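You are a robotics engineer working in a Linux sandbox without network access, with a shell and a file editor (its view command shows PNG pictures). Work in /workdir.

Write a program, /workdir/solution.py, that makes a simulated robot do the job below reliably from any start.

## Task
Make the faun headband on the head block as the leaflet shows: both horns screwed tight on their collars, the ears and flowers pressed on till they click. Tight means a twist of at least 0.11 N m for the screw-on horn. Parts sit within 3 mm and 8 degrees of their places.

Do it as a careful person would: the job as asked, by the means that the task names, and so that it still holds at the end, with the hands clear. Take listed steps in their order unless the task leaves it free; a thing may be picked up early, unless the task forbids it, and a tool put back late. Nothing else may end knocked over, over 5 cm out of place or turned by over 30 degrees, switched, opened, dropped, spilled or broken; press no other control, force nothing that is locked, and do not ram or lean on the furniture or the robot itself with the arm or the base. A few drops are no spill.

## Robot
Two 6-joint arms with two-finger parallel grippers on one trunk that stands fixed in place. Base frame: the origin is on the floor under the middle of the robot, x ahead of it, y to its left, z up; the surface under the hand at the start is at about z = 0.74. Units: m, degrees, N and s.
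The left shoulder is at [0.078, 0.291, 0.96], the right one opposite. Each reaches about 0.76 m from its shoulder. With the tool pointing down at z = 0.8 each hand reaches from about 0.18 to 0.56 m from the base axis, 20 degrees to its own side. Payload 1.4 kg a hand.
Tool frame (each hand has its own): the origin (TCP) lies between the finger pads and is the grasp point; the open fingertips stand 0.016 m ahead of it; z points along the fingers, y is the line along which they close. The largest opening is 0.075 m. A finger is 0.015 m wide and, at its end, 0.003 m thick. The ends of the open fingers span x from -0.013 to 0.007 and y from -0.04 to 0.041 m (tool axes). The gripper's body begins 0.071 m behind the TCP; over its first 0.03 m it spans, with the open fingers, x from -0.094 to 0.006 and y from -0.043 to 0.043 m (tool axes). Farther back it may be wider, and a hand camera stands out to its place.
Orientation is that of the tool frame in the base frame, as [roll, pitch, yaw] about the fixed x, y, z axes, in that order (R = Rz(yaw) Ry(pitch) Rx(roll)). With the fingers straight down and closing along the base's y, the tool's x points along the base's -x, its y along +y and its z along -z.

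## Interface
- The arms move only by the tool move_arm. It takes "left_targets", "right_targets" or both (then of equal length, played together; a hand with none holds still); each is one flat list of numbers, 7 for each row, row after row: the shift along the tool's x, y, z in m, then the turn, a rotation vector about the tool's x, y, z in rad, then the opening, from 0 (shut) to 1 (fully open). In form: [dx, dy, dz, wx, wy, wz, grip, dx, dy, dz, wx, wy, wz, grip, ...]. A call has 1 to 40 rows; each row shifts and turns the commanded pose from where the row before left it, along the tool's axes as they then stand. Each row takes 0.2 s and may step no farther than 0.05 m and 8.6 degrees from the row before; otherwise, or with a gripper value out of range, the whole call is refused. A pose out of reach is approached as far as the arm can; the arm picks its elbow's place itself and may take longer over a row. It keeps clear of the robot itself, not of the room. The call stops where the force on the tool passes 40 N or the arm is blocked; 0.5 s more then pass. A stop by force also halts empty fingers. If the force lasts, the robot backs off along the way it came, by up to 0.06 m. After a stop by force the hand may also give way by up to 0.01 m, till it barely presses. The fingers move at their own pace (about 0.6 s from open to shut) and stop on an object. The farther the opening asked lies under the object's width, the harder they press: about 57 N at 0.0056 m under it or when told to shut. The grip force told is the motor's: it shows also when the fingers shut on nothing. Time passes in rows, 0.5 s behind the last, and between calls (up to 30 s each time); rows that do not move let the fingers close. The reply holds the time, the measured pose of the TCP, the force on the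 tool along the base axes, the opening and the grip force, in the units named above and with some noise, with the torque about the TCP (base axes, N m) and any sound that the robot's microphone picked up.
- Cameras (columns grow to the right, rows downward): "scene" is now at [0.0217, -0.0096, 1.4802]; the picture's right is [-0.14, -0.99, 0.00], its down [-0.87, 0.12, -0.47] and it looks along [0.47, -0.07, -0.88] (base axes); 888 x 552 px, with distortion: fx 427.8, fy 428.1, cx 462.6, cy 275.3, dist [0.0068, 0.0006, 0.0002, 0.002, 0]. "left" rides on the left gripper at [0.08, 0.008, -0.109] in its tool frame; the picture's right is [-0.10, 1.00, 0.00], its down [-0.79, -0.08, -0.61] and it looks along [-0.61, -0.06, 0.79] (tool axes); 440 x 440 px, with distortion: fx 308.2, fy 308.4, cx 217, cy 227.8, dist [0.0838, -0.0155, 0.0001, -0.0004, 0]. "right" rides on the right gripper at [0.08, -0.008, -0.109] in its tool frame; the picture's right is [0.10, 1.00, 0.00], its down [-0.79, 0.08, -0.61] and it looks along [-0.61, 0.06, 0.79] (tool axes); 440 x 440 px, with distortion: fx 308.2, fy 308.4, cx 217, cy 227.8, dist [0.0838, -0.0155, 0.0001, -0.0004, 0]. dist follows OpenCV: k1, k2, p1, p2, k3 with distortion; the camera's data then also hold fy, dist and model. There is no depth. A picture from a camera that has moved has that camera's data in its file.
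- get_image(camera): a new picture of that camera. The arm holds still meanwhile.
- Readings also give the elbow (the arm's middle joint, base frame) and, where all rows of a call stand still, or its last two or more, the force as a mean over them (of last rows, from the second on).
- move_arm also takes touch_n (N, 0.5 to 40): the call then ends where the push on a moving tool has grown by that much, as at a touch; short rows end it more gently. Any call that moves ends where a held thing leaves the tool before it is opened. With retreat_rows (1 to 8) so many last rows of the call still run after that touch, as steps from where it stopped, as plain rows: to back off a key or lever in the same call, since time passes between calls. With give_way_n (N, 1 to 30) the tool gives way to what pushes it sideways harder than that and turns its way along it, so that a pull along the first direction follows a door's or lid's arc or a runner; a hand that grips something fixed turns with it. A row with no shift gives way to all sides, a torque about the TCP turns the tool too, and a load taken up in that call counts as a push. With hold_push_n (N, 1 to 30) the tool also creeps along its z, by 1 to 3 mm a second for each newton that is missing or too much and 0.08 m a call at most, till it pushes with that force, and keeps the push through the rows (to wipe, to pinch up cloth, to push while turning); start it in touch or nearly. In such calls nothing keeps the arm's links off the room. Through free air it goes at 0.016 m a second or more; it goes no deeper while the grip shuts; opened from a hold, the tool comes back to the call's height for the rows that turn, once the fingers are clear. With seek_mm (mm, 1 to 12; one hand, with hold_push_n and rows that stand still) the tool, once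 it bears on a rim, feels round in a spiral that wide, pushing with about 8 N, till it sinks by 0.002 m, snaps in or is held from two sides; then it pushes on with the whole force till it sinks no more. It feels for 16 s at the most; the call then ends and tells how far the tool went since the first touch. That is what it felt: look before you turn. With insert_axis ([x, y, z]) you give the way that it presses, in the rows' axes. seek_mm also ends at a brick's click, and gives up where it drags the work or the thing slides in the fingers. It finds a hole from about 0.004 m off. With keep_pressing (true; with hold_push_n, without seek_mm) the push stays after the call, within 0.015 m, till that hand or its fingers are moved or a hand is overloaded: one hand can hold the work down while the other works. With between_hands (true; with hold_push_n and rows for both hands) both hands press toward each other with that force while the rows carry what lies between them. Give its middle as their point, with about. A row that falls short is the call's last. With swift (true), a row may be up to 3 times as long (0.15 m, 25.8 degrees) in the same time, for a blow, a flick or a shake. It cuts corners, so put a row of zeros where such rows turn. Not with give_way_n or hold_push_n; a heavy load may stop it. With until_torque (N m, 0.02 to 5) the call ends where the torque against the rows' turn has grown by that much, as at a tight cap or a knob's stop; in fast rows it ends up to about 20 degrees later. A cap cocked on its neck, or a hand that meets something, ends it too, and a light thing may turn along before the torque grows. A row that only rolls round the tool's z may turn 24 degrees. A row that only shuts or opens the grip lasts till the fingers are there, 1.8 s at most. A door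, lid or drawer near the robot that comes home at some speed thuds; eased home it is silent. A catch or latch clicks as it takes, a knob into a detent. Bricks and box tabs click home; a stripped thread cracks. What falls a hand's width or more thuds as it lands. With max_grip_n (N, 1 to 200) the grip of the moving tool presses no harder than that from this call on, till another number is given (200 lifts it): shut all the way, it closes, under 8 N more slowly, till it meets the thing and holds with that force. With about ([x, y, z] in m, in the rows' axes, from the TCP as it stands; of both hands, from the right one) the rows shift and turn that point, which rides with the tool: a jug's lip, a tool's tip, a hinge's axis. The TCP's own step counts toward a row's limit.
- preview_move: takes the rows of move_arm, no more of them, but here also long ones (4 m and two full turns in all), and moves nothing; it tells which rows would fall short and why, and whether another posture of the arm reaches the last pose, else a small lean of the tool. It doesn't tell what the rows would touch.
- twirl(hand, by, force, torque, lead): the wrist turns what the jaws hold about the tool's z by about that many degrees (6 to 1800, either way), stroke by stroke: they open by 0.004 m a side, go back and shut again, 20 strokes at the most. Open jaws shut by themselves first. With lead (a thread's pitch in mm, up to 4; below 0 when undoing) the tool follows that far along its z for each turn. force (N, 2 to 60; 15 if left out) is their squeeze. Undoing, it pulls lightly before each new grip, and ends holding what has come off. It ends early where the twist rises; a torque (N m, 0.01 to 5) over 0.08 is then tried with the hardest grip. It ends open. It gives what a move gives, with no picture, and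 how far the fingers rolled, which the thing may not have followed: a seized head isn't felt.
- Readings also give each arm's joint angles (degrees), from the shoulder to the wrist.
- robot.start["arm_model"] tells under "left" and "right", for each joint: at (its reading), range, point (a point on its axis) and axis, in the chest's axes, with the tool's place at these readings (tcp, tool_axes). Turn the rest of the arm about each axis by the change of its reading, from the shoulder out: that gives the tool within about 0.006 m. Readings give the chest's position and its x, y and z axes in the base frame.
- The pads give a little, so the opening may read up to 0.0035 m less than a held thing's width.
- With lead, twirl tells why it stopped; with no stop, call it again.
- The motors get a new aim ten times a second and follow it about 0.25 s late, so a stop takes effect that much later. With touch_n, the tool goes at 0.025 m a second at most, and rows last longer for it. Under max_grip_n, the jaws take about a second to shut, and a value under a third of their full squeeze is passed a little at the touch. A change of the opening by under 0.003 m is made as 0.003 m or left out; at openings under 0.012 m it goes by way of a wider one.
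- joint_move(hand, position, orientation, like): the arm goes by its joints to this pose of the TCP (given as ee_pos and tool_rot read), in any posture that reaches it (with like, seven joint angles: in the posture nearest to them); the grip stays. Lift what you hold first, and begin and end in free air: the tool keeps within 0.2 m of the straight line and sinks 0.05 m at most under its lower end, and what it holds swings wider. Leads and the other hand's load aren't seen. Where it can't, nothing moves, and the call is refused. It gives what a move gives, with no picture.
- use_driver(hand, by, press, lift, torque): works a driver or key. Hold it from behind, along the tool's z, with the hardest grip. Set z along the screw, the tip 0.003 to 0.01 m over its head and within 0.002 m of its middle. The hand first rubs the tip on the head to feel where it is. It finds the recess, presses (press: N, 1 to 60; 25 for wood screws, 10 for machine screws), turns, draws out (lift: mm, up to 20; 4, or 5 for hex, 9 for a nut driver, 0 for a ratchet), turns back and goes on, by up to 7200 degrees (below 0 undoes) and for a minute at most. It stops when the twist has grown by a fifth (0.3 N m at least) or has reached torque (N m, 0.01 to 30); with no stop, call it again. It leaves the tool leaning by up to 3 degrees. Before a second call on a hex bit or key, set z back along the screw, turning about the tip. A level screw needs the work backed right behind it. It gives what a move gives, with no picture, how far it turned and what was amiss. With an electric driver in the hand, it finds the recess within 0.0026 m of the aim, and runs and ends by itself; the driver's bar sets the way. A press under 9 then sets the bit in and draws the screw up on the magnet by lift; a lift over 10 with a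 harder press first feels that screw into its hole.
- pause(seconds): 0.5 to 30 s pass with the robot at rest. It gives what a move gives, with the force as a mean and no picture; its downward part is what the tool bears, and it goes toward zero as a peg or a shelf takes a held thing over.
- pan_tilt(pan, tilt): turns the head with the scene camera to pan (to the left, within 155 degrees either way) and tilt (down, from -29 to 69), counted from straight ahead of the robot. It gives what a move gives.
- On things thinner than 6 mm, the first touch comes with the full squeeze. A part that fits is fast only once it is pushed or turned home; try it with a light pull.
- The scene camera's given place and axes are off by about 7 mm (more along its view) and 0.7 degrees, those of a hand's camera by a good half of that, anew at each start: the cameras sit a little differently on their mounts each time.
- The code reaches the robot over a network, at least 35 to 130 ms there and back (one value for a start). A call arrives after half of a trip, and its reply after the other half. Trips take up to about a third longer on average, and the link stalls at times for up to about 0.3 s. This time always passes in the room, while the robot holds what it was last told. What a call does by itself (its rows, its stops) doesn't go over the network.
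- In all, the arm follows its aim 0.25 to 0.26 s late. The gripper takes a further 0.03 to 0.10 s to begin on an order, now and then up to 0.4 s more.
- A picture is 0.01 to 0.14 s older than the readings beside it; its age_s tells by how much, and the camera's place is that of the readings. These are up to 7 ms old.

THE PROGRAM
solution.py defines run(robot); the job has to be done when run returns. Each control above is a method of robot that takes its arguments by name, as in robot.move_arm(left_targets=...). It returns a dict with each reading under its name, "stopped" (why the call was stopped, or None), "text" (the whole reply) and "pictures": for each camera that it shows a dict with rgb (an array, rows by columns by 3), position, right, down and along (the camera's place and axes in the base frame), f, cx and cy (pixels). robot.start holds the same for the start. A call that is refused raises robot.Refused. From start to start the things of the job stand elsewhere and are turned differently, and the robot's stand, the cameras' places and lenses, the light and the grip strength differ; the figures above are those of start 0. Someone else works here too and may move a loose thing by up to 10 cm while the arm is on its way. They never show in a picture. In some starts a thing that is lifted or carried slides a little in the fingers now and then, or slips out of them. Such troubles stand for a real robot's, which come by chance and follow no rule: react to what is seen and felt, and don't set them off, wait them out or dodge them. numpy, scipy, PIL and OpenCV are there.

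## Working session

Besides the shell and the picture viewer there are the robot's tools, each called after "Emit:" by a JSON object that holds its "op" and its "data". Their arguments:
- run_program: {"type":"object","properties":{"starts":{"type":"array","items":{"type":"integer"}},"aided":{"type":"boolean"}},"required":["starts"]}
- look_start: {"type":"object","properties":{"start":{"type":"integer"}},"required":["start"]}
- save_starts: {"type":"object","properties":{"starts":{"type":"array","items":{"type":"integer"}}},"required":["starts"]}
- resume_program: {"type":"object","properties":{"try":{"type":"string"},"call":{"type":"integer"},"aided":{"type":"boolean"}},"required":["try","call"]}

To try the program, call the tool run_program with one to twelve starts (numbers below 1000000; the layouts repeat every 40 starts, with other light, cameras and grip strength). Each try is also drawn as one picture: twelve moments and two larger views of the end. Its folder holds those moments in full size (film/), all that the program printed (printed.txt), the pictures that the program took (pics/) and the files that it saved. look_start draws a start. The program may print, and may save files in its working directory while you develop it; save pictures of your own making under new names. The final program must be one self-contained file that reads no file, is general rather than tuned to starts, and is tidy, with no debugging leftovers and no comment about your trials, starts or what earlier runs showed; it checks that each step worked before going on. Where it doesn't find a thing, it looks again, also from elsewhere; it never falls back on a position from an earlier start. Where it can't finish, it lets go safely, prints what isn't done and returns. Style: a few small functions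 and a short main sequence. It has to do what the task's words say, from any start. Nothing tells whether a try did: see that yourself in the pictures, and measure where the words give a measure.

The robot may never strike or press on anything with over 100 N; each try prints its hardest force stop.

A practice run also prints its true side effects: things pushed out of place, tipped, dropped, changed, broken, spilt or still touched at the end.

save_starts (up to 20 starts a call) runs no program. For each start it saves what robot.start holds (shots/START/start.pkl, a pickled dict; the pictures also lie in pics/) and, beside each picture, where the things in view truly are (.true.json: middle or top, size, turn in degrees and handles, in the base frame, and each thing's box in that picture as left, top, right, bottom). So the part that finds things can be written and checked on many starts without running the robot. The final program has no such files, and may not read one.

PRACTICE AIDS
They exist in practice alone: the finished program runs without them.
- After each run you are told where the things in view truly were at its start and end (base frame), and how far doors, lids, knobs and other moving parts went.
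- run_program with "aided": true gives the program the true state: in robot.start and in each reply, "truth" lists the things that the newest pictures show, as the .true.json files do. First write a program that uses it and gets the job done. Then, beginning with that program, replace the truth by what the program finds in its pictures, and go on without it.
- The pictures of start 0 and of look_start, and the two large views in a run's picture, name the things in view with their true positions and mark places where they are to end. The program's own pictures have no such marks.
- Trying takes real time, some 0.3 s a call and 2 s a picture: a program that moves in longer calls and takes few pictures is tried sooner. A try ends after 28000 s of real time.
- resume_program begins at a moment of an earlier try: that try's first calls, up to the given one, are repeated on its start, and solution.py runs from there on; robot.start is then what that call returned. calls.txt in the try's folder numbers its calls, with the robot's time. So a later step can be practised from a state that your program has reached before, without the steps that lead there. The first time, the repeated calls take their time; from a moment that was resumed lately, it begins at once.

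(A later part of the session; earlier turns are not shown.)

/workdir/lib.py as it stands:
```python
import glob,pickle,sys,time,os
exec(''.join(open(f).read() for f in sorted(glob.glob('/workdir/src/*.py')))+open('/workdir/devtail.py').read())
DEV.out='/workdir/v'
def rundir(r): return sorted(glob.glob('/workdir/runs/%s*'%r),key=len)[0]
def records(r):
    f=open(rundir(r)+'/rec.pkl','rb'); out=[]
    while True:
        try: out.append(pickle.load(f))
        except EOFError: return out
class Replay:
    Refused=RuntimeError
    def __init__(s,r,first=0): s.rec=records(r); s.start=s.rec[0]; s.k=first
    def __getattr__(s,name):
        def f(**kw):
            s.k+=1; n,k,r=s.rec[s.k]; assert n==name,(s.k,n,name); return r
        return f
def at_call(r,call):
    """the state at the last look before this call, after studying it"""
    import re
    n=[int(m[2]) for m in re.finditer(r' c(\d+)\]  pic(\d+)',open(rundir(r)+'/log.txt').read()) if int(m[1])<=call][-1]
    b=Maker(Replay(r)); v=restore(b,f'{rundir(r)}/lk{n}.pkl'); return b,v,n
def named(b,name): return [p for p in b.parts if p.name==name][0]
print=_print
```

Emit:
{"op": "run_program", "data": {"starts": [96,85,248,84,98,59,60,61,62,63,136,125], "aided": true}}

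```text
start 96: the program ran to its end; ended at 2969 s after 1179 calls; force stops 0; side effects: none; picture: runs/039_start96/film.png
truly, at the start (base frame, m): vine headband middle [0.451, 0.463, 0.811], turned -92.0 degrees; moss collar middle [0.452, 0.236, 0.754], turned -123.0 degrees; moss collar middle [0.285, -0.22, 0.751], turned 173.0 degrees; screw-on horn middle [0.572, -0.184, 0.758], turned -100.0 degrees; left faun ear middle [0.344, 0.504, 0.751], turned -130.0 degrees; screw-on horn middle [0.333, -0.151, 0.761], turned -173.0 degrees; right faun ear middle [0.323, -0.358, 0.748], turned 25.0 degrees; red rose middle [0.405, -0.326, 0.761], turned 125.0 degrees; white daisy middle [0.616, 0.231, 0.752], turned -34.0 degrees; white daisy middle [0.382, -0.253, 0.761], turned 60.0 degrees; pink rose middle [0.529, 0.344, 0.761], turned 92.0 degrees; pink rose middle [0.353, -0.09, 0.761], turned -59.0 degrees; yellow sunflower middle [0.541, 0.273, 0.761], turned 17.0 degrees; dial thermometer middle [0.538, -0.455, 0.801], turned -90.0 degrees; filling funnel middle [0.538, -0.55, 0.808], turned -90.0 degrees; brown pellet cup middle [0.535, -0.67, 0.779], turned -90.0 degrees
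truly, at the end (base frame, m): vine headband middle [0.411, 0.076, 0.855], turned -91.0 degrees; moss collar middle [0.431, 0.116, 0.907], turned -142.0 degrees; moss collar middle [0.429, 0.034, 0.907], turned -163.0 degrees; screw-on horn middle [0.435, 0.034, 0.949], turned -92.0 degrees; left faun ear middle [0.432, 0.19, 0.88], turned -91.0 degrees; screw-on horn middle [0.436, 0.116, 0.949], turned -91.0 degrees; right faun ear middle [0.429, -0.039, 0.88], turned -91.0 degrees; red rose middle [0.383, 0.076, 0.913], turned -107.0 degrees; white daisy middle [0.387, 0.11, 0.907], turned 144.0 degrees; white daisy middle [0.386, 0.042, 0.907], turned 97.0 degrees; pink rose middle [0.396, 0.142, 0.89], turned -14.0 degrees; pink rose middle [0.395, 0.01, 0.89], turned -80.0 degrees; yellow sunflower middle [0.43, 0.076, 0.919], turned 5.0 degrees; dial thermometer middle [0.538, -0.455, 0.801], turned -90.0 degrees; filling funnel middle [0.538, -0.55, 0.808], turned -90.0 degrees; brown pellet cup middle [0.535, -0.67, 0.779], turned -90.0 degrees
left daisy: it is not where it was
right daisy: it is not where it was
left daisy: it is not where it was
left daisy: the fingers missed it
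left daisy: it is not where it was
left daisy: it is not where it was
left daisy: the fingers missed it
The faun headband is made.

start 85: the program ran to its end; ended at 2829 s after 1237 calls; force stops 0; side effects: none; picture: runs/039_start85/film.png
truly, at the start (base frame, m): vine headband middle [0.414, 0.408, 0.811], turned -16.0 degrees; moss collar middle [0.214, 0.002, 0.754], turned 158.0 degrees; moss collar middle [0.454, 0.061, 0.754], turned 116.0 degrees; screw-on horn middle [0.301, 0.288, 0.761], turned -26.0 degrees; left faun ear middle [0.207, 0.295, 0.753], turned 113.0 degrees; screw-on horn middle [0.365, -0.251, 0.761], turned -1.0 degrees; right faun ear middle [0.427, -0.034, 0.754], turned -45.0 degrees; red rose middle [0.201, -0.317, 0.752], turned -89.0 degrees; white daisy middle [0.346, 0.509, 0.761], turned -88.0 degrees; white daisy middle [0.409, -0.185, 0.761], turned -174.0 degrees; pink rose middle [0.182, 0.459, 0.752], turned -144.0 degrees; pink rose middle [0.279, 0.009, 0.761], turned 60.0 degrees; yellow sunflower middle [0.199, 0.568, 0.752], turned 78.0 degrees; dial thermometer middle [0.438, -0.405, 0.801], turned -90.0 degrees; filling funnel middle [0.438, -0.5, 0.808], turned -90.0 degrees; cup rack middle [0.55, -0.47, 0.783], turned -90.0 degrees
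truly, at the end (base frame, m): vine headband middle [0.31, 0.125, 0.855], turned -91.0 degrees; moss collar middle [0.328, 0.084, 0.908], turned -35.0 degrees; moss collar middle [0.329, 0.166, 0.908], turned 32.0 degrees; screw-on horn middle [0.333, 0.165, 0.95], turned -95.0 degrees; left faun ear middle [0.33, 0.239, 0.88], turned -90.0 degrees; screw-on horn middle [0.332, 0.083, 0.95], turned -90.0 degrees; right faun ear middle [0.328, 0.01, 0.88], turned -89.0 degrees; red rose middle [0.281, 0.125, 0.912], turned -90.0 degrees; white daisy middle [0.284, 0.091, 0.907], turned 161.0 degrees; white daisy middle [0.285, 0.159, 0.907], turned -87.0 degrees; pink rose middle [0.295, 0.191, 0.89], turned -3.0 degrees; pink rose middle [0.292, 0.059, 0.89], turned 38.0 degrees; yellow sunflower middle [0.328, 0.124, 0.919], turned -44.0 degrees; filling funnel middle [0.438, -0.5, 0.808], turned -90.0 degrees; dial thermometer middle [0.438, -0.405, 0.801], turned -90.0 degrees; brown pellet cup middle [0.435, -0.62, 0.779], turned -90.0 degrees
right daisy: it is not where it was
The faun headband is made.

start 248: the program ran to its end; ended at 3030 s after 1255 calls; force stops 0; side effects: none; picture: runs/039_start248/film.png
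truly, at the start (base frame, m): vine headband middle [0.477, 0.235, 0.811], turned -173.0 degrees; moss collar middle [0.181, -0.108, 0.75], turned -44.0 degrees; moss collar middle [0.374, -0.303, 0.754], turned -84.0 degrees; screw-on horn middle [0.429, -0.261, 0.761], turned 132.0 degrees; left faun ear middle [0.277, 0.194, 0.754], turned 17.0 degrees; screw-on horn middle [0.51, -0.399, 0.752], turned 85.0 degrees; right faun ear middle [0.4, -0.448, 0.754], turned -59.0 degrees; red rose middle [0.308, -0.487, 0.761], turned -171.0 degrees; white daisy middle [0.182, 0.246, 0.752], turned -107.0 degrees; white daisy middle [0.448, -0.21, 0.761], turned -67.0 degrees; pink rose middle [0.187, 0.363, 0.752], turned -100.0 degrees; pink rose middle [0.243, -0.426, 0.761], turned -58.0 degrees; yellow sunflower middle [0.265, 0.256, 0.761], turned 59.0 degrees; head block middle [0.33, -0.075, 0.824], turned -90.0 degrees; headband board middle [0.33, -0.075, 0.754], turned -90.0 degrees; headband leaflet middle [0.594, -0.075, 0.873], turned -92.0 degrees
truly, at the end (base frame, m): vine headband middle [0.311, -0.075, 0.855], turned -91.0 degrees; moss collar middle [0.332, -0.035, 0.907], turned -117.0 degrees; moss collar middle [0.331, -0.116, 0.907], turned -178.0 degrees; screw-on horn middle [0.337, -0.034, 0.949], turned -90.0 degrees; left faun ear middle [0.333, 0.039, 0.88], turned -93.0 degrees; screw-on horn middle [0.336, -0.116, 0.949], turned -90.0 degrees; right faun ear middle [0.331, -0.19, 0.88], turned -88.0 degrees; red rose middle [0.284, -0.075, 0.913], turned 2.0 degrees; white daisy middle [0.287, -0.041, 0.907], turned 87.0 degrees; white daisy middle [0.287, -0.109, 0.907], turned -133.0 degrees; pink rose middle [0.297, -0.009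, 0.89], turned -82.0 degrees; pink rose middle [0.295, -0.141, 0.89], turned 110.0 degrees; yellow sunflower middle [0.331, -0.075, 0.919], turned -50.0 degrees; dial thermometer middle [0.438, -0.605, 0.801], turned -90.0 degrees; filling funnel middle [0.438, -0.7, 0.808], turned -90.0 degrees; brown pellet cup middle [0.435, -0.82, 0.779], turned -90.0 degrees
left collar: no hand reaches it
The faun headband is made.

start 84: the program ran to its end; ended at 2928 s after 1180 calls; force stops 0; side effects: none; picture: runs/039_start84/film.png
truly, at the start (base frame, m): vine headband middle [0.537, 0.415, 0.815], turned -38.0 degrees; moss collar middle [0.606, 0.133, 0.754], turned 43.0 degrees; moss collar middle [0.496, -0.25, 0.754], turned -110.0 degrees; screw-on horn middle [0.361, -0.194, 0.761], turned -166.0 degrees; left faun ear middle [0.542, 0.201, 0.754], turned 16.0 degrees; screw-on horn middle [0.623, -0.162, 0.76], turned 60.0 degrees; right faun ear middle [0.423, -0.084, 0.754], turned 65.0 degrees; red rose middle [0.346, -0.136, 0.761], turned 29.0 degrees; white daisy middle [0.332, 0.045, 0.751], turned -31.0 degrees; white daisy middle [0.347, -0.316, 0.761], turned 29.0 degrees; pink rose middle [0.61, 0.016, 0.761], turned -70.0 degrees; pink rose middle [0.331, -0.06, 0.752], turned 119.0 degrees; yellow sunflower middle [0.285, 0.131, 0.752], turned 80.0 degrees; head block middle [0.48, 0.075, 0.824], turned -90.0 degrees; headband board middle [0.48, 0.075, 0.754], turned -90.0 degrees
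truly, at the end (base frame, m): vine headband middle [0.461, 0.076, 0.855], turned -90.0 degrees; moss collar middle [0.481, 0.117, 0.907], turned 75.0 degrees; moss collar middle [0.481, 0.034, 0.907], turned -119.0 degrees; screw-on horn middle [0.486, 0.117, 0.949], turned -89.0 degrees; left faun ear middle [0.483, 0.19, 0.88], turned -93.0 degrees; screw-on horn middle [0.486, 0.034, 0.949], turned -92.0 degrees; right faun ear middle [0.482, -0.039, 0.88], turned -88.0 degrees; red rose middle [0.434, 0.076, 0.913], turned 25.0 degrees; white daisy middle [0.437, 0.11, 0.907], turned -136.0 degrees; white daisy middle [0.437, 0.042, 0.907], turned -40.0 degrees; pink rose middle [0.446, 0.01, 0.89], turned -75.0 degrees; pink rose middle [0.446, 0.142, 0.89], turned 97.0 degrees; yellow sunflower middle [0.481, 0.076, 0.919], turned -104.0 degrees; dial thermometer middle [0.588, -0.455, 0.801], turned -90.0 degrees; filling funnel middle [0.588, -0.55, 0.808], turned -90.0 degrees
The faun headband is made.

start 98: the program ran to its end; ended at 2597 s after 1143 calls; force stops 0; side effects: none; picture: runs/039_start98/film.png
truly, at the start (base frame, m): vine headband middle [0.431, 0.205, 0.811], turned -3.0 degrees; moss collar middle [0.402, 0.117, 0.754], turned -153.0 degrees; moss collar middle [0.541, -0.32, 0.754], turned 161.0 degrees; screw-on horn middle [0.577, -0.183, 0.761], turned 8.0 degrees; left faun ear middle [0.422, 0.379, 0.754], turned -113.0 degrees; screw-on horn middle [0.48, -0.352, 0.761], turned 115.0 degrees; right faun ear middle [0.501, -0.182, 0.756], turned -168.0 degrees; red rose middle [0.405, -0.197, 0.761], turned 163.0 degrees; white daisy middle [0.534, 0.296, 0.761], turned 177.0 degrees; white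 daisy middle [0.447, -0.27, 0.761], turned 12.0 degrees; pink rose middle [0.743, 0.268, 0.751], turned -112.0 degrees; pink rose middle [0.416, -0.069, 0.761], turned -162.0 degrees; yellow sunflower middle [0.522, 0.371, 0.761], turned 151.0 degrees; dial thermometer middle [0.638, -0.505, 0.801], turned -90.0 degrees
truly, at the end (base frame, m): vine headband middle [0.511, 0.026, 0.855], turned -91.0 degrees; moss collar middle [0.532, 0.066, 0.907], turned 127.0 degrees; moss collar middle [0.531, -0.015, 0.907], turned 142.0 degrees; screw-on horn middle [0.537, 0.067, 0.949], turned -90.0 degrees; left faun ear middle [0.535, 0.14, 0.88], turned -95.0 degrees; screw-on horn middle [0.536, -0.015, 0.949], turned -90.0 degrees; right faun ear middle [0.529, -0.089, 0.88], turned -91.0 degrees; red rose middle [0.484, 0.026, 0.913], turned 144.0 degrees; white daisy middle [0.488, 0.06, 0.907], turned 148.0 degrees; white daisy middle [0.486, -0.008, 0.907], turned 47.0 degrees; pink rose middle [0.497, 0.092, 0.89], turned 139.0 degrees; pink rose middle [0.495, -0.04, 0.89], turned -88.0 degrees; yellow sunflower middle [0.531, 0.026, 0.919], turned -174.0 degrees
The faun headband is made.

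start 59: the program ran to its end; ended at 2658 s after 1099 calls; force stops 0; side effects: none; picture: runs/039_start59/film.png
truly, at the start (base frame, m): vine headband middle [0.535, 0.28, 0.815], turned -90.0 degrees; moss collar middle [0.349, 0.038, 0.754], turned 70.0 degrees; moss collar middle [0.476, -0.277, 0.754], turned 39.0 degrees; screw-on horn middle [0.513, -0.1, 0.761], turned 78.0 degrees; left faun ear middle [0.625, 0.346, 0.75], turned 59.0 degrees; screw-on horn middle [0.574, -0.3, 0.761], turned -168.0 degrees; right faun ear middle [0.436, -0.362, 0.754], turned 51.0 degrees; red rose middle [0.478, 0.136, 0.761], turned -177.0 degrees; white daisy middle [0.458, 0.282, 0.761], turned -19.0 degrees; white daisy middle [0.409, 0.18, 0.761], turned 71.0 degrees; pink rose middle [0.351, 0.463, 0.752], turned 48.0 degrees; pink rose middle [0.355, -0.037, 0.761], turned -98.0 degrees; yellow sunflower middle [0.56, 0.149, 0.761], turned 101.0 degrees; head block middle [0.48, 0.025, 0.824], turned -90.0 degrees; headband board middle [0.48, 0.025, 0.754], turned -90.0 degrees
truly, at the end (base frame, m): vine headband middle [0.461, 0.025, 0.855], turned -90.0 degrees; moss collar middle [0.48, 0.066, 0.907], turned 128.0 degrees; moss collar middle [0.48, -0.016, 0.907], turned 142.0 degrees; screw-on horn middle [0.486, 0.066, 0.949], turned -89.0 degrees; left faun ear middle [0.48, 0.139, 0.88], turned -90.0 degrees; screw-on horn middle [0.486, -0.016, 0.949], turned -90.0 degrees; right faun ear middle [0.481, -0.09, 0.88], turned -89.0 degrees; red rose middle [0.433, 0.025, 0.913], turned -31.0 degrees; white daisy middle [0.436, 0.059, 0.907], turned 74.0 degrees; white daisy middle [0.437, -0.009, 0.907], turned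 127.0 degrees; pink rose middle [0.445, 0.091, 0.89], turned -110.0 degrees; pink rose middle [0.446, -0.041, 0.89], turned -124.0 degrees; yellow sunflower middle [0.48, 0.025, 0.919], turned 155.0 degrees; dial thermometer middle [0.588, -0.505, 0.801], turned -90.0 degrees; filling funnel middle [0.588, -0.6, 0.808], turned -90.0 degrees
left daisy: it is not where it was
The faun headband is made.

start 60: the program ran to its end; ended at 2899 s after 1207 calls; force stops 0; side effects: none; picture: runs/039_start60/film.png
truly, at the start (base frame, m): vine headband middle [0.583, 0.292, 0.815], turned 101.0 degrees; moss collar middle [0.604, -0.009, 0.754], turned -40.0 degrees; moss collar middle [0.331, -0.129, 0.75], turned -22.0 degrees; screw-on horn middle [0.455, -0.372, 0.752], turned -113.0 degrees; left faun ear middle [0.492, 0.349, 0.754], turned -46.0 degrees; screw-on horn middle [0.604, -0.131, 0.761], turned -42.0 degrees; right faun ear middle [0.382, -0.331, 0.754], turned -167.0 degrees; red rose middle [0.565, -0.236, 0.761], turned 96.0 degrees; white daisy middle [0.423, 0.354, 0.761], turned -63.0 degrees; white daisy middle [0.51, -0.218, 0.761], turned 148.0 degrees; pink rose middle [0.426, 0.249, 0.761], turned 171.0 degrees; pink rose middle [0.337, 0.103, 0.752], turned 162.0 degrees; yellow sunflower middle [0.383, 0.517, 0.752], turned -19.0 degrees; head block middle [0.48, 0.075, 0.824], turned -90.0 degrees; headband board middle [0.48, 0.075, 0.754], turned -90.0 degrees; dial thermometer middle [0.588, -0.455, 0.801], turned -90.0 degrees
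truly, at the end (base frame, m): vine headband middle [0.46, 0.075, 0.855], turned -91.0 degrees; moss collar middle [0.482, 0.115, 0.907], turned 6.0 degrees; moss collar middle [0.48, 0.033, 0.907], turned 95.0 degrees; screw-on horn middle [0.485, 0.033, 0.949], turned -92.0 degrees; left faun ear middle [0.482, 0.189, 0.88], turned -91.0 degrees; screw-on horn middle [0.486, 0.115, 0.949], turned -94.0 degrees; right faun ear middle [0.478, -0.04, 0.88], turned -91.0 degrees; red rose middle [0.433, 0.075, 0.913], turned 138.0 degrees; white daisy middle [0.437, 0.109, 0.907], turned -17.0 degrees; white daisy middle [0.436, 0.041, 0.907], turned 72.0 degrees; pink rose middle [0.446, 0.141, 0.89], turned 65.0 degrees; pink rose middle [0.444, 0.009, 0.89], turned 173.0 degrees; yellow sunflower middle [0.48, 0.074, 0.919], turned 11.0 degrees; dial thermometer middle [0.588, -0.455, 0.801], turned -90.0 degrees; filling funnel middle [0.588, -0.55, 0.808], turned -90.0 degrees
left horn: the right arm cannot reach that far
left horn: it is not where it was
left ear: the right arm finds no clear way
The faun headband is made.

start 61: the program ran to its end; ended at 3078 s after 1330 calls; force stops 0; side effects: none; picture: runs/039_start61/film.png
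truly, at the start (base frame, m): vine headband middle [0.541, 0.221, 0.815], turned -103.0 degrees; moss collar middle [0.341, 0.054, 0.752], turned -88.0 degrees; moss collar middle [0.342, -0.23, 0.753], turned 121.0 degrees; screw-on horn middle [0.493, -0.377, 0.761], turned -180.0 degrees; left faun ear middle [0.449, 0.468, 0.745], turned -6.0 degrees; screw-on horn middle [0.46, -0.269, 0.761], turned -71.0 degrees; right faun ear middle [0.502, -0.318, 0.754], turned -174.0 degrees; red rose middle [0.42, 0.153, 0.761], turned -163.0 degrees; white daisy middle [0.488, 0.396, 0.761], turned -133.0 degrees; white daisy middle [0.363, 0.172, 0.761], turned 27.0 degrees; pink rose middle [0.458, 0.233, 0.761], turned 106.0 degrees; pink rose middle [0.368, -0.329, 0.761], turned -167.0 degrees; yellow sunflower middle [0.627, -0.017, 0.752], turned -97.0 degrees; head block middle [0.48, 0.025, 0.824], turned -90.0 degrees; headband board middle [0.48, 0.025, 0.754], turned -90.0 degrees
truly, at the end (base frame, m): vine headband middle [0.461, 0.026, 0.855], turned -91.0 degrees; moss collar middle [0.481, 0.066, 0.907], turned 13.0 degrees; moss collar middle [0.48, -0.016, 0.907], turned -43.0 degrees; screw-on horn middle [0.485, -0.016, 0.949], turned -94.0 degrees; left faun ear middle [0.484, 0.14, 0.88], turned -91.0 degrees; screw-on horn middle [0.487, 0.066, 0.949], turned -94.0 degrees; right faun ear middle [0.479, -0.09, 0.88], turned -89.0 degrees; red rose middle [0.434, 0.026, 0.913], turned 179.0 degrees; white daisy middle [0.438, 0.06, 0.907], turned -104.0 degrees; white daisy middle [0.436, -0.008, 0.907], turned 45.0 degrees; pink rose middle [0.448, 0.092, 0.89], turned 92.0 degrees; pink rose middle [0.444, -0.04, 0.89], turned -44.0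 degrees; yellow sunflower middle [0.481, 0.025, 0.919], turned -138.0 degrees; dial thermometer middle [0.588, -0.505, 0.801], turned -90.0 degrees; filling funnel middle [0.588, -0.6, 0.808], turned -90.0 degrees
right daisy: it does not go onto its pin
The faun headband is made.

start 62: the program ran to its end; ended at 2780 s after 1185 calls; force stops 0; side effects: none; picture: runs/039_start62/film.png
truly, at the start (base frame, m): vine headband middle [0.543, 0.293, 0.815], turned -34.0 degrees; moss collar middle [0.412, -0.186, 0.754], turned -92.0 degrees; screw-on horn middle [0.463, -0.469, 0.754], turned -147.0 degrees; left faun ear middle [0.416, 0.409, 0.751], turned -157.0 degrees; screw-on horn middle [0.634, -0.269, 0.761], turned 91.0 degrees; right faun ear middle [0.421, -0.455, 0.751], turned 122.0 degrees; red rose middle [0.403, -0.055, 0.761], turned 163.0 degrees; white daisy middle [0.384, 0.1, 0.752], turned -59.0 degrees; white daisy middle [0.489, -0.342, 0.761], turned -179.0 degrees; pink rose middle [0.407, 0.308, 0.761], turned -64.0 degrees; pink rose middle [0.632, -0.151, 0.761], turned 146.0 degrees; yellow sunflower middle [0.642, 0.066, 0.761], turned -101.0 degrees; head block middle [0.53, -0.025, 0.824], turned -90.0 degrees; headband board middle [0.53, -0.025, 0.754], turned -90.0 degrees
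truly, at the end (base frame, m): vine headband middle [0.511, -0.024, 0.855], turned -90.0 degrees; moss collar middle [0.531, 0.016, 0.907], turned 45.0 degrees; moss collar middle [0.53, -0.065, 0.907], turned 108.0 degrees; screw-on horn middle [0.536, -0.066, 0.949], turned -90.0 degrees; left faun ear middle [0.531, 0.09, 0.88], turned -89.0 degrees; screw-on horn middle [0.536, 0.016, 0.949], turned -92.0 degrees; right faun ear middle [0.53, -0.139, 0.88], turned -91.0 degrees; red rose middle [0.484, -0.024, 0.913], turned 101.0 degrees; white daisy middle [0.487, 0.01, 0.907], turned -41.0 degrees; white daisy middle [0.487, -0.058, 0.907], turned -168.0 degrees; pink rose middle [0.496, 0.042, 0.89], turned 161.0 degrees; pink rose middle [0.496, -0.09, 0.89], turned 176.0 degrees; yellow sunflower middle [0.531, -0.025, 0.919], turned -55.0 degrees; dial thermometer middle [0.638, -0.555, 0.801], turned -90.0 degrees
The faun headband is made.

start 63: the program ran to its end; ended at 2612 s after 1079 calls; force stops 0; side effects: none; picture: runs/039_start63/film.png
truly, at the start (base frame, m): vine headband middle [0.483, 0.431, 0.811], turned -164.0 degrees; moss collar middle [0.272, -0.045, 0.754], turned -2.0 degrees; moss collar middle [0.247, -0.19, 0.754], turned -117.0 degrees; screw-on horn middle [0.334, -0.157, 0.761], turned 84.0 degrees; left faun ear middle [0.358, 0.25, 0.754], turned -60.0 degrees; screw-on horn middle [0.21, 0.021, 0.752], turned -177.0 degrees; right faun ear middle [0.304, -0.337, 0.754], turned -127.0 degrees; red rose middle [0.419, -0.3, 0.761], turned 68.0 degrees; white daisy middle [0.359, 0.318, 0.761], turned -152.0 degrees; white daisy middle [0.494, 0.096, 0.761], turned -101.0 degrees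; pink rose middle [0.532, 0.005, 0.753], turned -97.0 degrees; pink rose middle [0.545, -0.078, 0.753], turned -91.0 degrees; yellow sunflower middle [0.504, 0.327, 0.761], turned 43.0 degrees; dial thermometer middle [0.488, -0.455, 0.801], turned -90.0 degrees; head block middle [0.38, 0.075, 0.824], turned -90.0 degrees; filling funnel middle [0.488, -0.55, 0.808], turned -90.0 degrees
truly, at the end (base frame, m): vine headband middle [0.361, 0.075, 0.855], turned -91.0 degrees; moss collar middle [0.381, 0.115, 0.907], turned -23.0 degrees; moss collar middle [0.381, 0.034, 0.907], turned -86.0 degrees; screw-on horn middle [0.386, 0.116, 0.949], turned -89.0 degrees; left faun ear middle [0.382, 0.189, 0.88], turned -91.0 degrees; screw-on horn middle [0.386, 0.033, 0.949], turned -94.0 degrees; right faun ear middle [0.38, -0.04, 0.88], turned -90.0 degrees; red rose middle [0.334, 0.075, 0.913], turned 87.0 degrees; white daisy middle [0.337, 0.109, 0.907], turned -84.0 degrees; white daisy middle [0.337, 0.041, 0.907], turned -7.0 degrees; pink rose middle [0.345, 0.009, 0.89], turned -77.0 degrees; pink rose middle [0.347, 0.141, 0.89], turned -159.0 degrees; yellow sunflower middle [0.381, 0.075, 0.919], turned 84.0 degrees; dial thermometer middle [0.488, -0.455, 0.801], turned -90.0 degrees; filling funnel middle [0.488, -0.55, 0.808], turned -90.0 degrees; brown pellet cup middle [0.485, -0.67, 0.779], turned -90.0 degrees
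The faun headband is made.

start 136: the program ran to its end; ended at 3736 s after 1617 calls; force stops 0; side effects: fb flower2 is still touched; picture: runs/039_start136/film.png
truly, at the start (base frame, m): vine headband middle [0.451, 0.463, 0.811], turned -92.0 degrees; moss collar middle [0.452, 0.236, 0.754], turned -123.0 degrees; moss collar middle [0.285, -0.22, 0.751], turned 173.0 degrees; screw-on horn middle [0.572, -0.184, 0.758], turned -100.0 degrees; left faun ear middle [0.344, 0.504, 0.751], turned -130.0 degrees; screw-on horn middle [0.333, -0.151, 0.761], turned -173.0 degrees; right faun ear middle [0.323, -0.358, 0.748], turned 25.0 degrees; red rose middle [0.405, -0.326, 0.761], turned 125.0 degrees; white daisy middle [0.616, 0.231, 0.752], turned -34.0 degrees; white daisy middle [0.382, -0.253, 0.761], turned 60.0 degrees; pink rose middle [0.529, 0.344, 0.761], turned 92.0 degrees; pink rose middle [0.353, -0.09, 0.761], turned -59.0 degrees; yellow sunflower middle [0.541, 0.273, 0.761], turned 17.0 degrees; head block middle [0.43, 0.075, 0.824], turned -90.0 degrees; headband board middle [0.43, 0.075, 0.754], turned -90.0 degrees
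truly, at the end (base frame, m): vine headband middle [0.359, 0.136, 0.873], turned -146.0 degrees; moss collar middle [0.396, 0.104, 0.922], turned -179.0 degrees; moss collar middle [0.342, 0.068, 0.871], turned 113.0 degrees; screw-on horn middle [0.343, 0.034, 0.896], turned -148.0 degrees; left faun ear middle [0.446, 0.158, 0.951], turned -146.0 degrees; screw-on horn middle [0.396, 0.07, 0.947], turned -145.0 degrees; right faun ear middle [0.297, 0.057, 0.809], turned -146.0 degrees; red rose middle [0.406, -0.324, 0.761], turned 125.0 degrees; white daisy middle [0.358, 0.122, 0.939], turned 123.0 degrees; pink rose middle [0.387, 0.145, 0.943], turned -45.0 degrees; pink rose middle [0.301, 0.087, 0.862], turned -111.0 degrees; yellow sunflower middle [0.542, 0.275, 0.761], turned 17.0 degrees; head block middle [0.427, 0.075, 0.824], turned -84.0 degrees; headband board middle [0.431, 0.077, 0.754], turned -90.0 degrees; headband leaflet middle [0.721, -0.002, 0.873], turned -89.0 degrees
left daisy: it does not go onto its pin
left daisy: the right arm fell short
left daisy: the right arm fell short
TIMECAP

start 125: the program ran to its end; ended at 2949 s after 1259 calls; force stops 0; side effects: none; picture: runs/039_start125/film.png
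truly, at the start (base frame, m): vine headband middle [0.414, 0.408, 0.811], turned -16.0 degrees; moss collar middle [0.214, 0.002, 0.754], turned 158.0 degrees; moss collar middle [0.454, 0.061, 0.754], turned 116.0 degrees; screw-on horn middle [0.301, 0.288, 0.761], turned -26.0 degrees; left faun ear middle [0.207, 0.295, 0.753], turned 113.0 degrees; screw-on horn middle [0.365, -0.251, 0.761], turned -1.0 degrees; right faun ear middle [0.427, -0.034, 0.754], turned -45.0 degrees; red rose middle [0.201, -0.317, 0.752], turned -89.0 degrees; white daisy middle [0.346, 0.509, 0.761], turned -88.0 degrees; white daisy middle [0.409, -0.185, 0.761], turned -174.0 degrees; pink rose middle [0.182, 0.459, 0.752], turned -144.0 degrees; pink rose middle [0.279, 0.009, 0.761], turned 60.0 degrees; yellow sunflower middle [0.199, 0.568, 0.752], turned 78.0 degrees; dial thermometer middle [0.438, -0.405, 0.801], turned -90.0 degrees; filling funnel middle [0.438, -0.5, 0.808], turned -90.0 degrees; cup rack middle [0.55, -0.47, 0.783], turned -90.0 degrees
truly, at the end (base frame, m): vine headband middle [0.311, 0.124, 0.855], turned -90.0 degrees; moss collar middle [0.33, 0.084, 0.907], turned -67.0 degrees; moss collar middle [0.33, 0.166, 0.907], turned 121.0 degrees; screw-on horn middle [0.336, 0.165, 0.949], turned -92.0 degrees; left faun ear middle [0.331, 0.239, 0.88], turned -90.0 degrees; screw-on horn middle [0.336, 0.084, 0.949], turned -88.0 degrees; right faun ear middle [0.335, 0.01, 0.88], turned -82.0 degrees; red rose middle [0.284, 0.124, 0.913], turned -88.0 degrees; white daisy middle [0.287, 0.158, 0.907], turned -178.0 degrees; white daisy middle [0.287, 0.09, 0.907], turned -138.0 degrees; pink rose middle [0.296, 0.19, 0.89], turned -10.0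 degrees; pink rose middle [0.296, 0.058, 0.89], turned 72.0 degrees; yellow sunflower middle [0.331, 0.124, 0.919], turned -50.0 degrees; filling funnel middle [0.438, -0.5, 0.808], turned -90.0 degrees; dial thermometer middle [0.438, -0.405, 0.801], turned -90.0 degrees; brown pellet cup middle [0.435, -0.62, 0.779], turned -90.0 degrees
left ear: the fingers missed it
left ear: the fingers missed it
left ear: the fingers missed it
left ear: the left arm finds no clear way
The faun headband is made.
```

```bash
cd /workdir; sed -n '/CHECKPOINT right pink/,$p' runs/039_start136/log.txt | grep -v "settle\|   force" | cut -c1-250 | sed 's/Lcollar:[0-9.]*//; s/Rcollar:[0-9.]*//; s/[LR]horn:[0-9.]*//g; s/[LR]ear:[0-9.]*//g; s/[LR]pink rose:[0-9.]*//g; s/  */ /g' > /tmp/l.txt; wc -l /tmp/l.txt; grep -v " pic" /tmp/l.txt | head -120
```

```text
342 /tmp/l.txt
[2353.8 c979] CHECKPOINT right pink rose cpu 490 min 76
[2372.0 c985] adopt [('left daisy', 378.0, -257.0, 757.0, 3)] missing ['right daisy'] top 0.64
[2372.0 c985] PLAN left daisy right w27.0 [ 0.35 -0.61 -0.71] seat 105
[2388.5 c994] fingers right (0, 30) -> 26.3 28.0
[2390.5 c996] GRABBED left daisy right [ 5.9 2.9 1.3 -0.2 1.4 0.1]
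[2390.5 c996] PLAN left daisy right w27.0 [ 0.37 -0.69 -0.62] seat 105
[2411.0 c1004] off [ -1.1 -0.6 105.3 -0.5 1.3 13. ]
[2420.0 c1011] off [ -1.2 -1.1 103.9 -0.3 0.3 10.8]
[2435.6 c1014] pushed [ 0.87 -0.03 -2.87] [-1.37 0.09 -7.88] [-0. 0.2 0.3] 
[2435.6 c1016] off [ 2.1 0.2 104.8 -0.7 -0.5 2.5]
[2443.2 c1018] pushed [ 0.88 -0.03 -2.87] [ 1.32 1.55 -0.54] [ 0.1 -0.3 -0. ] 
[2446.8 c1020] pushed [ 4.11 -0.13 -13.38] [-2.12 0.21 -0.79] [-0.2 0.3 0.3] 
[2451.1 c1022] pushed [ 5.58 -0.17 -18.16] [-1.42 -0.04 -1.37] [0. 0.2 0.2] 
[2451.1 c1022] PRESS left daisy None [ 2.3 0.2 105.3 -3. 1.1 -0.2] band [-0.3 -0.2 0.3 -0.1 -0.7 -0.1] head [-0.4 -0.3 0.5]
[2451.1 c1024] off [ 0.8 -2.4 107.4 -0.3 -0.1 1.4]
[2451.1 c1024] LOWER left daisy None [ 0.8 -2.4 107.4 -0.3 -0.1 1.4] band [-1.7 -0.2 -0.1 -0. -0.6 0.1] head [-0.6 -0.3 0.6]
[2454.5 c1025] TEXT move_arm None ['heard: snap']
[2456.5 c1028] IS_HOME left daisy True [ 0.2 -2.4 106.4 -0.4 0.2 1.9] band [ 0.1 -0.2 -0.1 0.1 -0.7 -0.1] head [-0.5 -0.2 0.6]
[2456.5 c1028] TOUCH left daisy right 27.0 [ 0.87 0.5 0. 0.35 -0.61 -0.71]
[2476.9 c1039] fingers right (0, 30) -> 25.9 29.2
[2482.7 c1041] pushed [ 0.85 -0.03 -2.88] [0.15 0.14 0.14] [ 0.1 -0.1 0.1] 
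[2486.2 c1043] pushed [ 3.97 -0.14 -13.42] [0.13 0.1 0.14] [ 0.1 -0.1 0. ] 
[2490.4 c1045] pushed [ 5.39 -0.18 -18.22] [-0.42 0.45 0.12] [ 0.1 -0.2 0.1] 
[2494.8 c1047] pushed [ 7.1 -0.24 -23.97] [-0.74 0.94 -0.05] [-0.1 0.1 0.2] 
[2494.8 c1047] PRESS left daisy None [ -0.1 -0.5 106.9 -1. 1.5 1.6] band [ 0.1 -0.2 -0.1 0.1 -0.8 -0.2] head [-0.5 -0.1 0.6]
[2494.8 c1049] off [ 1.9 3. 107.7 -0.9 -0.5 1. ]
[2499.4 c1053] IS_HOME left daisy True [ 0.5 0.7 107.5 -0.9 -0.5 1.2] band [-0.1 -0.2 -0.1 -0.1 -0.5 -0.3] head [-0.5 -0.1 0.6]
[2499.4 c1053] TOUCH left daisy left 27.0 [-0.87 -0.5 0. 0.25 -0.43 -0.87]
[2528.6 c1064] fingers left (0, 30) -> 25.7 28.8
[2534.5 c1066] pushed [ 0.85 -0.02 -2.88] [ 0.7 -0.14 -0.03] [-0.1 -0.4 -0. ] 
[2537.9 c1068] pushed [ 3.98 -0.11 -13.42] [-0.43 0.35 -0.17] [0.1 0.1 0.1] 
[2541.3 c1070] pushed [ 5.4 -0.15 -18.22] [-0.25 -0.28 0.22] [ 0. -0.1 -0. ] 
[2544.8 c1072] pushed [ 7.1 -0.2 -23.97] [-0.16 1.06 -0.07] [-0. -0.2 0. ] 
[2544.8 c1072] PRESS left daisy None [ -0.8 0. 107.3 -0.4 1.1 1.7] band [-0. -0.2 -0.3 0.1 -0.6 0. ] head [-0.2 -0.2 0.6]
[2544.8 c1074] off [ -0.8 0.7 104.5 0.7 0.1 1.7]
[2549.8 c1078] IS_HOME left daisy True [ -1.4 0.8 103.4 0.3 -0.5 1.6] band [ 0.1 -0.1 -0.2 0.3 -0.5 0.3] head [-0.4 -0.1 0.6]
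[2549.8 c1078] PLAN left daisy left w27.0 [-0.84 -0.22 -0.5 ] seat 105
[2568.7 c1086] fingers left (0, 30) -> 26.4 29.5
[2570.8 c1088] GRABBED left daisy left [ 0.6 0.7 -0.4 -0.2 0.2 -0.4]
[2570.8 c1088] PLAN left daisy left w27.0 [-0.83 -0.24 -0.51] seat 105
[2596.9 c1097] off [ 0.9 -2.4 106.5 1.1 5.4 15.4]
[2613.6 c1105] off [ 1. -0.8 105.4 2.6 0.6 7.2]
[2629.0 c1113] off [ 1.7 0.5 108.2 0.8 -0.6 9.8]
[2658.1 c1122] pushed [ 0.9 -0.07 -2.86] [-0.62 -0.53 -9.39] [ 0.3 0.1 -0.2] 
[2658.1 c1124] off [ 1.5 -5. 104.9 0. 1.1 1.6]
[2666.4 c1126] pushed [ 0.88 -0.05 -2.87] [ 1.15 -3.01 -0.82] [-0.5 -0.6 -0.4] 
[2669.8 c1128] pushed [ 4.09 -0.26 -13.39] [0.81 0.62 0.3 ] [-0.1 -0.2 -0. ] 
[2673.4 c1130] pushed [ 5.56 -0.35 -18.17] [-0.6 -0.44 -0.19] [-0.1 -0.2 -0.1] 
[2673.4 c1130] PRESS left daisy None [ 0.5 -4.3 104.4 1.7 -1.8 0.8] band [-0.4 0.9 0.4 -0.1 0.4 0.9] head [-1.4 -0.3 -0.4]
[2673.4 c1132] off [ -0.8 -0.5 103.9 0.6 -0.2 0.1]
[2673.4 c1132] LOWER left daisy None [ -0.8 -0.5 103.9 0.6 -0.2 0.1] band [-0.4 -0.1 0.3 0.1 -0.4 -0.3] head [-1.6 -0.2 -0.6]
[2680.1 c1136] IS_HOME left daisy True [ -1.1 -2. 102.8 0.1 0.6 0.9] band [-0.2 -0.3 0.4 -0.1 -0.4 -0.6] head [-1.5 -0.3 -0.5]
[2680.1 c1136] TOUCH left daisy left 27.0 [ 0.26 -0.97 0. -0.84 -0.22 -0.5 ]
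[2697.6 c1145] fingers left (0, 30) -> 26.4 29.2
[2703.5 c1147] pushed [ 0.87 -0.05 -2.87] [ 0.37 -0.4 -0.31] [-0.3 -0.1 0.1] 
[2707.0 c1149] pushed [ 4.05 -0.26 -13.4 ] [0.68 0.67 0.11] [-0. -0.2 0.1] 
[2710.5 c1151] pushed [ 5.49 -0.35 -18.18] [-0.09 -0.46 0.28] [-0.1 -0.1 -0. ] 
[2714.7 c1153] pushed [ 7.23 -0.46 -23.93] [ 0.1 0.24 -0.51] [-0.1 -0.1 0. ] 
[2714.7 c1153] PRESS left daisy None [ -0.7 0.5 103. 0.9 -0.1 1.2] band [-0.2 -0.3 0.4 -0.1 -0.3 -0.6] head [-1.5 -0.3 -0.5]
[2714.7 c1155] off [ -0.7 0.4 102.6 0.6 -0.6 1.2]
[2719.8 c1159] IS_HOME left daisy True [ -0.7 -0.3 102.5 0.3 -0.7 1.3] band [ 0. -0.4 0.2 -0. -0.2 -0.5] head [-1. -0.1 -0.5]
[2719.8 c1159] TOUCH left daisy right 27.0 [-0.87 0.5 0. -0.43 -0.75 -0.5 ]
[2749.9 c1171] fingers right (0, 30) -> 26.3 29.2
[2755.8 c1173] pushed [ 0.85 -0.04 -2.88] [ 0.28 -0.22 -0.28] [-0.3 -0.1 0. ] 
[2759.2 c1175] pushed [ 3.95 -0.21 -13.43] [-1.13 2.02 2.46] [ 0.2 0.5 -0. ] 
[2762.9 c1177] pushed [ 5.36 -0.28 -18.23] [ 1.52 -1.17 -1.96] [ 0.1 0.6 -0.5] 
[2767.2 c1179] pushed [ 7.05 -0.37 -23.98] [-1.02 0.83 0.89] [-0.4 0.2 0.1] 
[2767.2 c1179] PRESS left daisy None [ 1. 0.4 102. -1. 1.4 2.5] band [ 0.1 -0.4 0.4 0.4 -0.7 -0.3] head [-1. -0. -0.]
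[2767.2 c1181] off [ -1.4 0.5 101.1 0.4 -0.1 0.8]
[2771.8 c1185] IS_HOME left daisy True [ -2.5 0.8 101.3 0.1 -0.1 0.9] band [ 0.2 -0.3 0.4 0.3 -0.2 0. ] head [-1. 0.2 0.3]
[2771.8 c1185] PLAN left daisy right w27.0 [ 0.84 -0.48 -0.26] seat 90
[2791.8 c1193] fingers right (0, 30) -> 26.1 28.4
[2793.8 c1195] GRABBED left daisy right [ 0.6 1.2 -0.6 0. -0.1 -0.5]
[2793.8 c1195] PLAN left daisy right w27.0 [ 0.85 -0.48 -0.24] seat 90
[2815.6 c1204] off [ 0.5 -1.1 93.4 3. 2.6 12.1]
[2828.8 c1212] off [ 1.4 0.8 91.2 2.1 1.8 9.9]
[2842.2 c1220] off [ 4.2 2.9 92.2 0.8 0. 10.8]
[2869.2 c1229] pushed [ 1.18 -0.09 -2.76] [ 1.32 1.58 -1.82] [ 0.6 -0.3 -0.5] 
[2869.2 c1231] off [ 0.8 -1. 91.4 2. 2.6 6.7]
[2880.4 c1233] pushed [ 1.18 -0.07 -2.76] [-0.48 -1.25 0.75] [ 0.6 -0.3 -0.2] 
[2880.4 c1233] PRESS left daisy None [ 0.6 -1.6 91.2 1.7 1.5 7.5] band [-6.5 -1.8 -0.1 0.2 -1.4 1.3] head [-2.3 -0.5 0. ]
[2880.4 c1235] off [ 0.5 -0.8 91.5 0.7 0.6 6.6]
[2901.9 c1243] off [ 0.6 -0.9 86.7 0.2 0.6 8.7]
[2914.9 c1251] off [ 0.8 0.4 86.2 0.7 0.9 9.3]
[2928.0 c1259] off [ 0.2 -1.9 87. -0.1 0.7 9.9]
[2955.2 c1268] pushed [ 1.24 0.02 -2.73] [ 0.58 1.26 -1.74] [ 0.6 -1.4 0.3] 
[2955.2 c1270] off [ 1. -0.7 87.3 3.1 3.2 10. ]
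[2969.5 c1276] off [-0.7 1.1 88.9 1.1 -0.4 10.5]
[2988.4 c1279] pushed [ 1.42 0.08 -2.64] [ 0.33 1.29 -0.51] [ 0.8 -1.1 0.3] 
[2988.4 c1281] off [-0.3 -0.6 88.3 3.8 3.1 9.5]
[3009.7 c1289] off [-0.6 -0.3 89.4 3.3 -1.9 15.1]
[3023.7 c1297] off [-11.1 -0.1 89.3 -16.2 1.9 4.6]
[3035.7 c1304] off [-10.2 0.7 88.7 -12.2 0.5 2.7]
[3062.9 c1313] pushed [ 0.74 0.08 -2.91] [-0.48 -0.49 -7.11] [ 0.1 -0.2 0.3] 
[3062.9 c1315] off [-0.5 -1.4 89.9 0.2 0.7 1. ]
[3072.7 c1317] pushed [ 0.74 0.07 -2.91] [-0.92 0.11 -0.96] [ 0.5 -0.6 0.3] 
[3076.9 c1319] pushed [ 3.46 0.34 -13.56] [-2.88 2.76 -2.82] [-0.5 -1. 0.6] 
[3081.4 c1321] pushed [ 4.7 0.46 -18.4 ] [-1.12 1.73 -1.59] [-0.2 -0.6 0.2] 
[3081.4 c1321] PRESS left daisy None [-2.6 -1.1 91.1 -3.8 5.3 -4.7] band [ 2.6 -1.3 -0.1 -0.5 -0.2 2. ] head [ 4.5 -4. -2.9]
[3081.4 c1323] off [-0.5 -1.2 90.5 0.4 0.7 -0.3]
[3081.4 c1323] LOWER left daisy None [-0.5 -1.2 90.5 0.4 0.7 -0.3] band [ 0.4 0.2 0.2 -0.1 -0. 0.2] head [ 4.9 -3.7 -2.7]
[3087.8 c1327] IS_HOME left daisy True [-0.4 -1.2 90.8 0.4 0.9 0.1] band [ 0.8 0.3 0.1 0. 0.2 -0.5] head [ 5. -3.7 -2.6]
[3087.8 c1327] TOUCH left daisy right 27.0 [ 0.5 0.87 0. 0.84 -0.48 -0.26]
[3105.5 c1337] fingers right (0, 30) -> 26.5 28.9
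[3111.3 c1339] pushed [ 0.85 0.08 -2.88] [0.3 0.66 0.26] [ 0.2 -0.2 -0.1] 
[3115.6 c1341] pushed [ 3.97 0.39 -13.42] [-0.45 0.57 0.2 ] [ 0. -0.1 0. ] 
[3120.0 c1343] pushed [ 5.39 0.53 -18.21] [-0.35 0.71 0.23] [ 0. -0. 0.1] 
[3123.3 c1344] TEXT move_arm stopped in row 11 (right hand): the arm was blocked; the commanded pose is now the measured one ['stopped in row 11 (right hand): the arm was blocked; the commanded pose is now the measured one']
[3125.0 c1346] PRESS left daisy None [-0.8 0.5 90.7 -2.7 -0.8 1. ] band [ 0.8 0.3 0.1 -0.2 0.2 -0.5] head [ 5.1 -3.7 -2.6]
[3125.0 c1348] off [-1.1 -1.8 91.4 0. 0.9 0.1]
[3129.7 c1352] IS_HOME left daisy True [-0.8 -2. 91.1 0.4 1.3 0.1] band [-1.1 0.2 0.1 -0.3 -0. -0. ] head [ 5.2 -3.7 -2.5]
[3129.7 c1352] TOUCH left daisy left 27.0 [ 0.26 -0.97 0. -0.25 -0.07 -0.97]
[3157.7 c1364] fingers left (0, 30) -> 25.9 28.2
[3163.6 c1366] pushed [ 0.95 0.08 -2.84] [-0.23 -0.11 0.04] [ 0. -0.1 0. ] 
[3167.0 c1368] pushed [ 4.43 0.39 -13.27] [-0.04 -0.2 -0.09] [-0. 0. -0.] 
[3170.4 c1370] pushed [ 6.02 0.53 -18.02] [0.53 0.48 0.1 ] [-0. -0.1 -0. ] 
[3173.9 c1372] pushed [ 7.91 0.69 -23.7 ] [-0.27 -0.15 -0.2 ] [ 0. 0. -0.] 
[3173.9 c1372] PRESS left daisy None [-0.3 0.3 91. -0.3 0.4 1. ] band [-1.4 0.1 0.2 -0.2 -0.8 0.2] head [ 5. -3.4 -1.8]
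[3173.9 c1374] off [-0.7 1.8 91.2 0. 0.4 0.9]
[3178.7 c1378] IS_HOME left daisy True [-1.2 2.8 90.8 0. 0.2 1.2] band [-1.8 0. 0.2 0.1 -0.9 0.2] head [ 4.7 -3.3 -1.7]
```

```bash
cd /workdir; sed -n '/CHECKPOINT left ear/,/CHECKPOINT right ear/p' runs/039_start125/log.txt | grep -v "settle\|   force" | cut -c1-250 | sed 's/Lcollar:[0-9.]*//; s/Rcollar:[0-9.]*//; s/[LR]horn:[0-9.]*//g; s/[LR]daisy:[0-9.]*//g; s/[LR]pink rose:[0-9.]*//g; s/  */ /g' | tail -42; cat > d13.py <<'E'
exec(open('lib.py').read())
import collections,re
C=collections.Counter()
for d in sorted(glob.glob('runs/03[2489]_*')):
    for n,k,r in records(d[5:])[1:]:
        if isinstance(r,dict):
            for l in r['text'].splitlines():
                if 'heard' in l: C[n,re.sub(r'\d+','',l)]+=1
print(C)
E
python d13.py
```

```text
[2098.7 c879] pic222 left fix [-0. 0. 0.2 -0.7 -1. 0.3] board:0.94 Rear:0.96 
[2098.7 c879] adopt [('right ear', 322.0, -166.0, 752.0, 90)] missing [] top 0.89
[2098.7 c879] PLAN right ear left w22 [-0.87 -0.5 0. ] air | right w37 [ 0. 0.89 -0.46] seat 0
[2114.0 c882] pic223 left fix [-0.1 0.1 -0.1 1.4 0.6 0.1] board:0.93 Rear:0.89 
[2118.6 c886] pic224 left fix [-0. -0. 0.1 -0.9 -0.4 -0.1] board:0.91 Rear:0.82 
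[2125.8 c891] fingers left (0, 30) -> 20.7 27.6
[2127.8 c893] pic225 left fix [-0. 0. 0. -0.1 -0.1 0.3] board:0.95 Rear:0.89 
[2127.8 c893] GRABBED right ear left [ 0.5 -0.3 0.1 -1.1 -2.3 0.1]
[2127.8 c893] PLAN right ear left w22 [-0.87 -0.5 0.01] air | right w37 [-0.26 0.86 -0.45] seat 0
[2145.0 c895] pic226 left fix [-0.1 -0. -0. -0.3 0.4 -0. ] board:0.96 Rear:0.87
[2150.8 c897] pic227 right fix [ 0. 0. 0. -0.1 -0.2 -0.2] head:0.90 headband:0.91 Rear:0.62
[2150.8 c897] PLAN right ear right w37 [-0.26 0.86 -0.45] seat 0
[2158.4 c900] pic228 right fix [ 0.1 -0. -0.1 -0.4 -0.1 -0.4] head:0.99 headband:0.90 Rear:0.77
[2161.8 c903] pic229 right fix [ 0. 0. 0. -0.1 0.1 -0.1] head:0.96 headband:0.87 Rear:0.85
[2166.6 c906] fingers right (0, 30) -> 33.9 27.0
[2177.9 c912] pic230 right fix [ 0.1 -0. -0. -0.3 -0.4 -0.6] head:0.99 headband:0.87 Rear:0.86
[2177.9 c912] GRABBED right ear right [ 1. 0.8 -1.9 0.5 0.4 0.7]
[2177.9 c912] PLAN right ear right w37 [-0.28 0.84 -0.47] seat 0
[2183.6 c914] pic231 right fix [-0. -0.1 0.2 -0.3 0. -0.6] head:0.95 board:0.97 headband:0.91 Rear:0.88 
[2191.3 c917] pic232 left fix [-0. 0.1 0.2 0.6 -0.5 0.6] head:0.97 board:0.92 headband:0.89 Rear:0.82 
[2195.0 c920] pic233 left fix [-0. -0. 0. -0. 0. 0.] head:0.99 board:0.94 headband:0.91 Rear:0.72 
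[2195.0 c921] pic234 right fix [-0. -0. 0. -0.1 -0.2 -0.2] head:0.95 board:0.93 headband:0.91 Rear:0.84 
[2195.0 c921] off [ 0.4 0.3 -0. -0.5 -0.2 14.1]
[2210.3 c924] pushed [-0.01 0.61 -2.94] [ 0.95 0.27 -12.27] [-0.6 -0.5 0.1] 
[2210.3 c925] pic235 left fix [-0. -0. 0. 0. 0. -0.] head:1.00 board:0.94 headband:0.92 Rear:0.74 
[2210.3 c926] pic236 right fix [-0. 0. -0. 0.3 0.3 0.1] head:0.95 board:0.98 headband:0.84 Rear:0.84 
[2210.3 c926] off [ 0.2 0.9 0.1 0.4 -0.2 1.8]
[2210.3 c926] LOWER right ear None [ 0.2 0.9 0.1 0.4 -0.2 1.8] band [ 0.2 0.1 -0. 0.1 0.5 -0.2] head [-0.3 -0.2 0.2]
[2215.0 c929] pic237 left fix [-0. -0. 0. 0. 0. -0.] head:1.00 board:0.95 headband:0.92 Rear:0.87 
[2215.0 c930] pic238 right fix [-0. 0.1 0.1 0.4 0.3 0.1] head:0.98 board:0.97 headband:0.91 Rear:0.80 
[2215.0 c930] IS_HOME right ear True [-0.2 0.4 0.7 0.3 -0.1 1.5] band [ 0.1 0.1 -0.1 0.2 0.6 -0.1] head [-0.2 -0.2 0.2]
[2215.0 c930] TOUCH right ear right 0 [ 0.48 0.84 0.26 0.13 0.22 -0.97]
[2230.5 c933] fingers right (0,) -> 0.0 13.9
[2230.5 c934] pic239 right fix [ 0.1 -0.1 0.1 -0.6 -0.2 0.6] head:0.96 board:0.79 headband:0.89 Rear:0.37 
[2234.2 c937] pic240 right fix [-0. -0. -0. 0. 0.1 -0.1] head:0.94 board:0.97 headband:0.87 Rear:0.31 
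[2243.4 c942] pushed [-0.01 0.17 -2.99] [ 0.81 -0.6 0.53] [ 0.1 -0. -0. ] 
[2246.0 c943] TEXT move_arm None ['heard: snap']
[2247.2 c944] pushed [ -0.03 0.81 -13.98] [-0.83 0.57 -0.92] [ 0.1 -0.1 0. ] heard: snap
[2249.3 c946] pic241 left fix [-0.1 0.1 -0.1 0.4 0.7 0.2] board:0.99 sunflower:0.85
[2249.3 c947] pic242 right fix [ 0. 0. -0. 0.4 0. 0.3] head:0.90 board:0.85 headband:0.86 Rear:0.75 
[2249.3 c947] IS_HOME right ear True [-1.2 1.3 6.2 -0.7 -0.4 1.1] band [0.2 0.1 0. 0.1 0.5 0. ] head [ 0. -0.3 0.2]
[2249.3 c947] CHECKPOINT right ear cpu 486 min 67
Counter({('move_arm', 'heard: snap'): 379})
```

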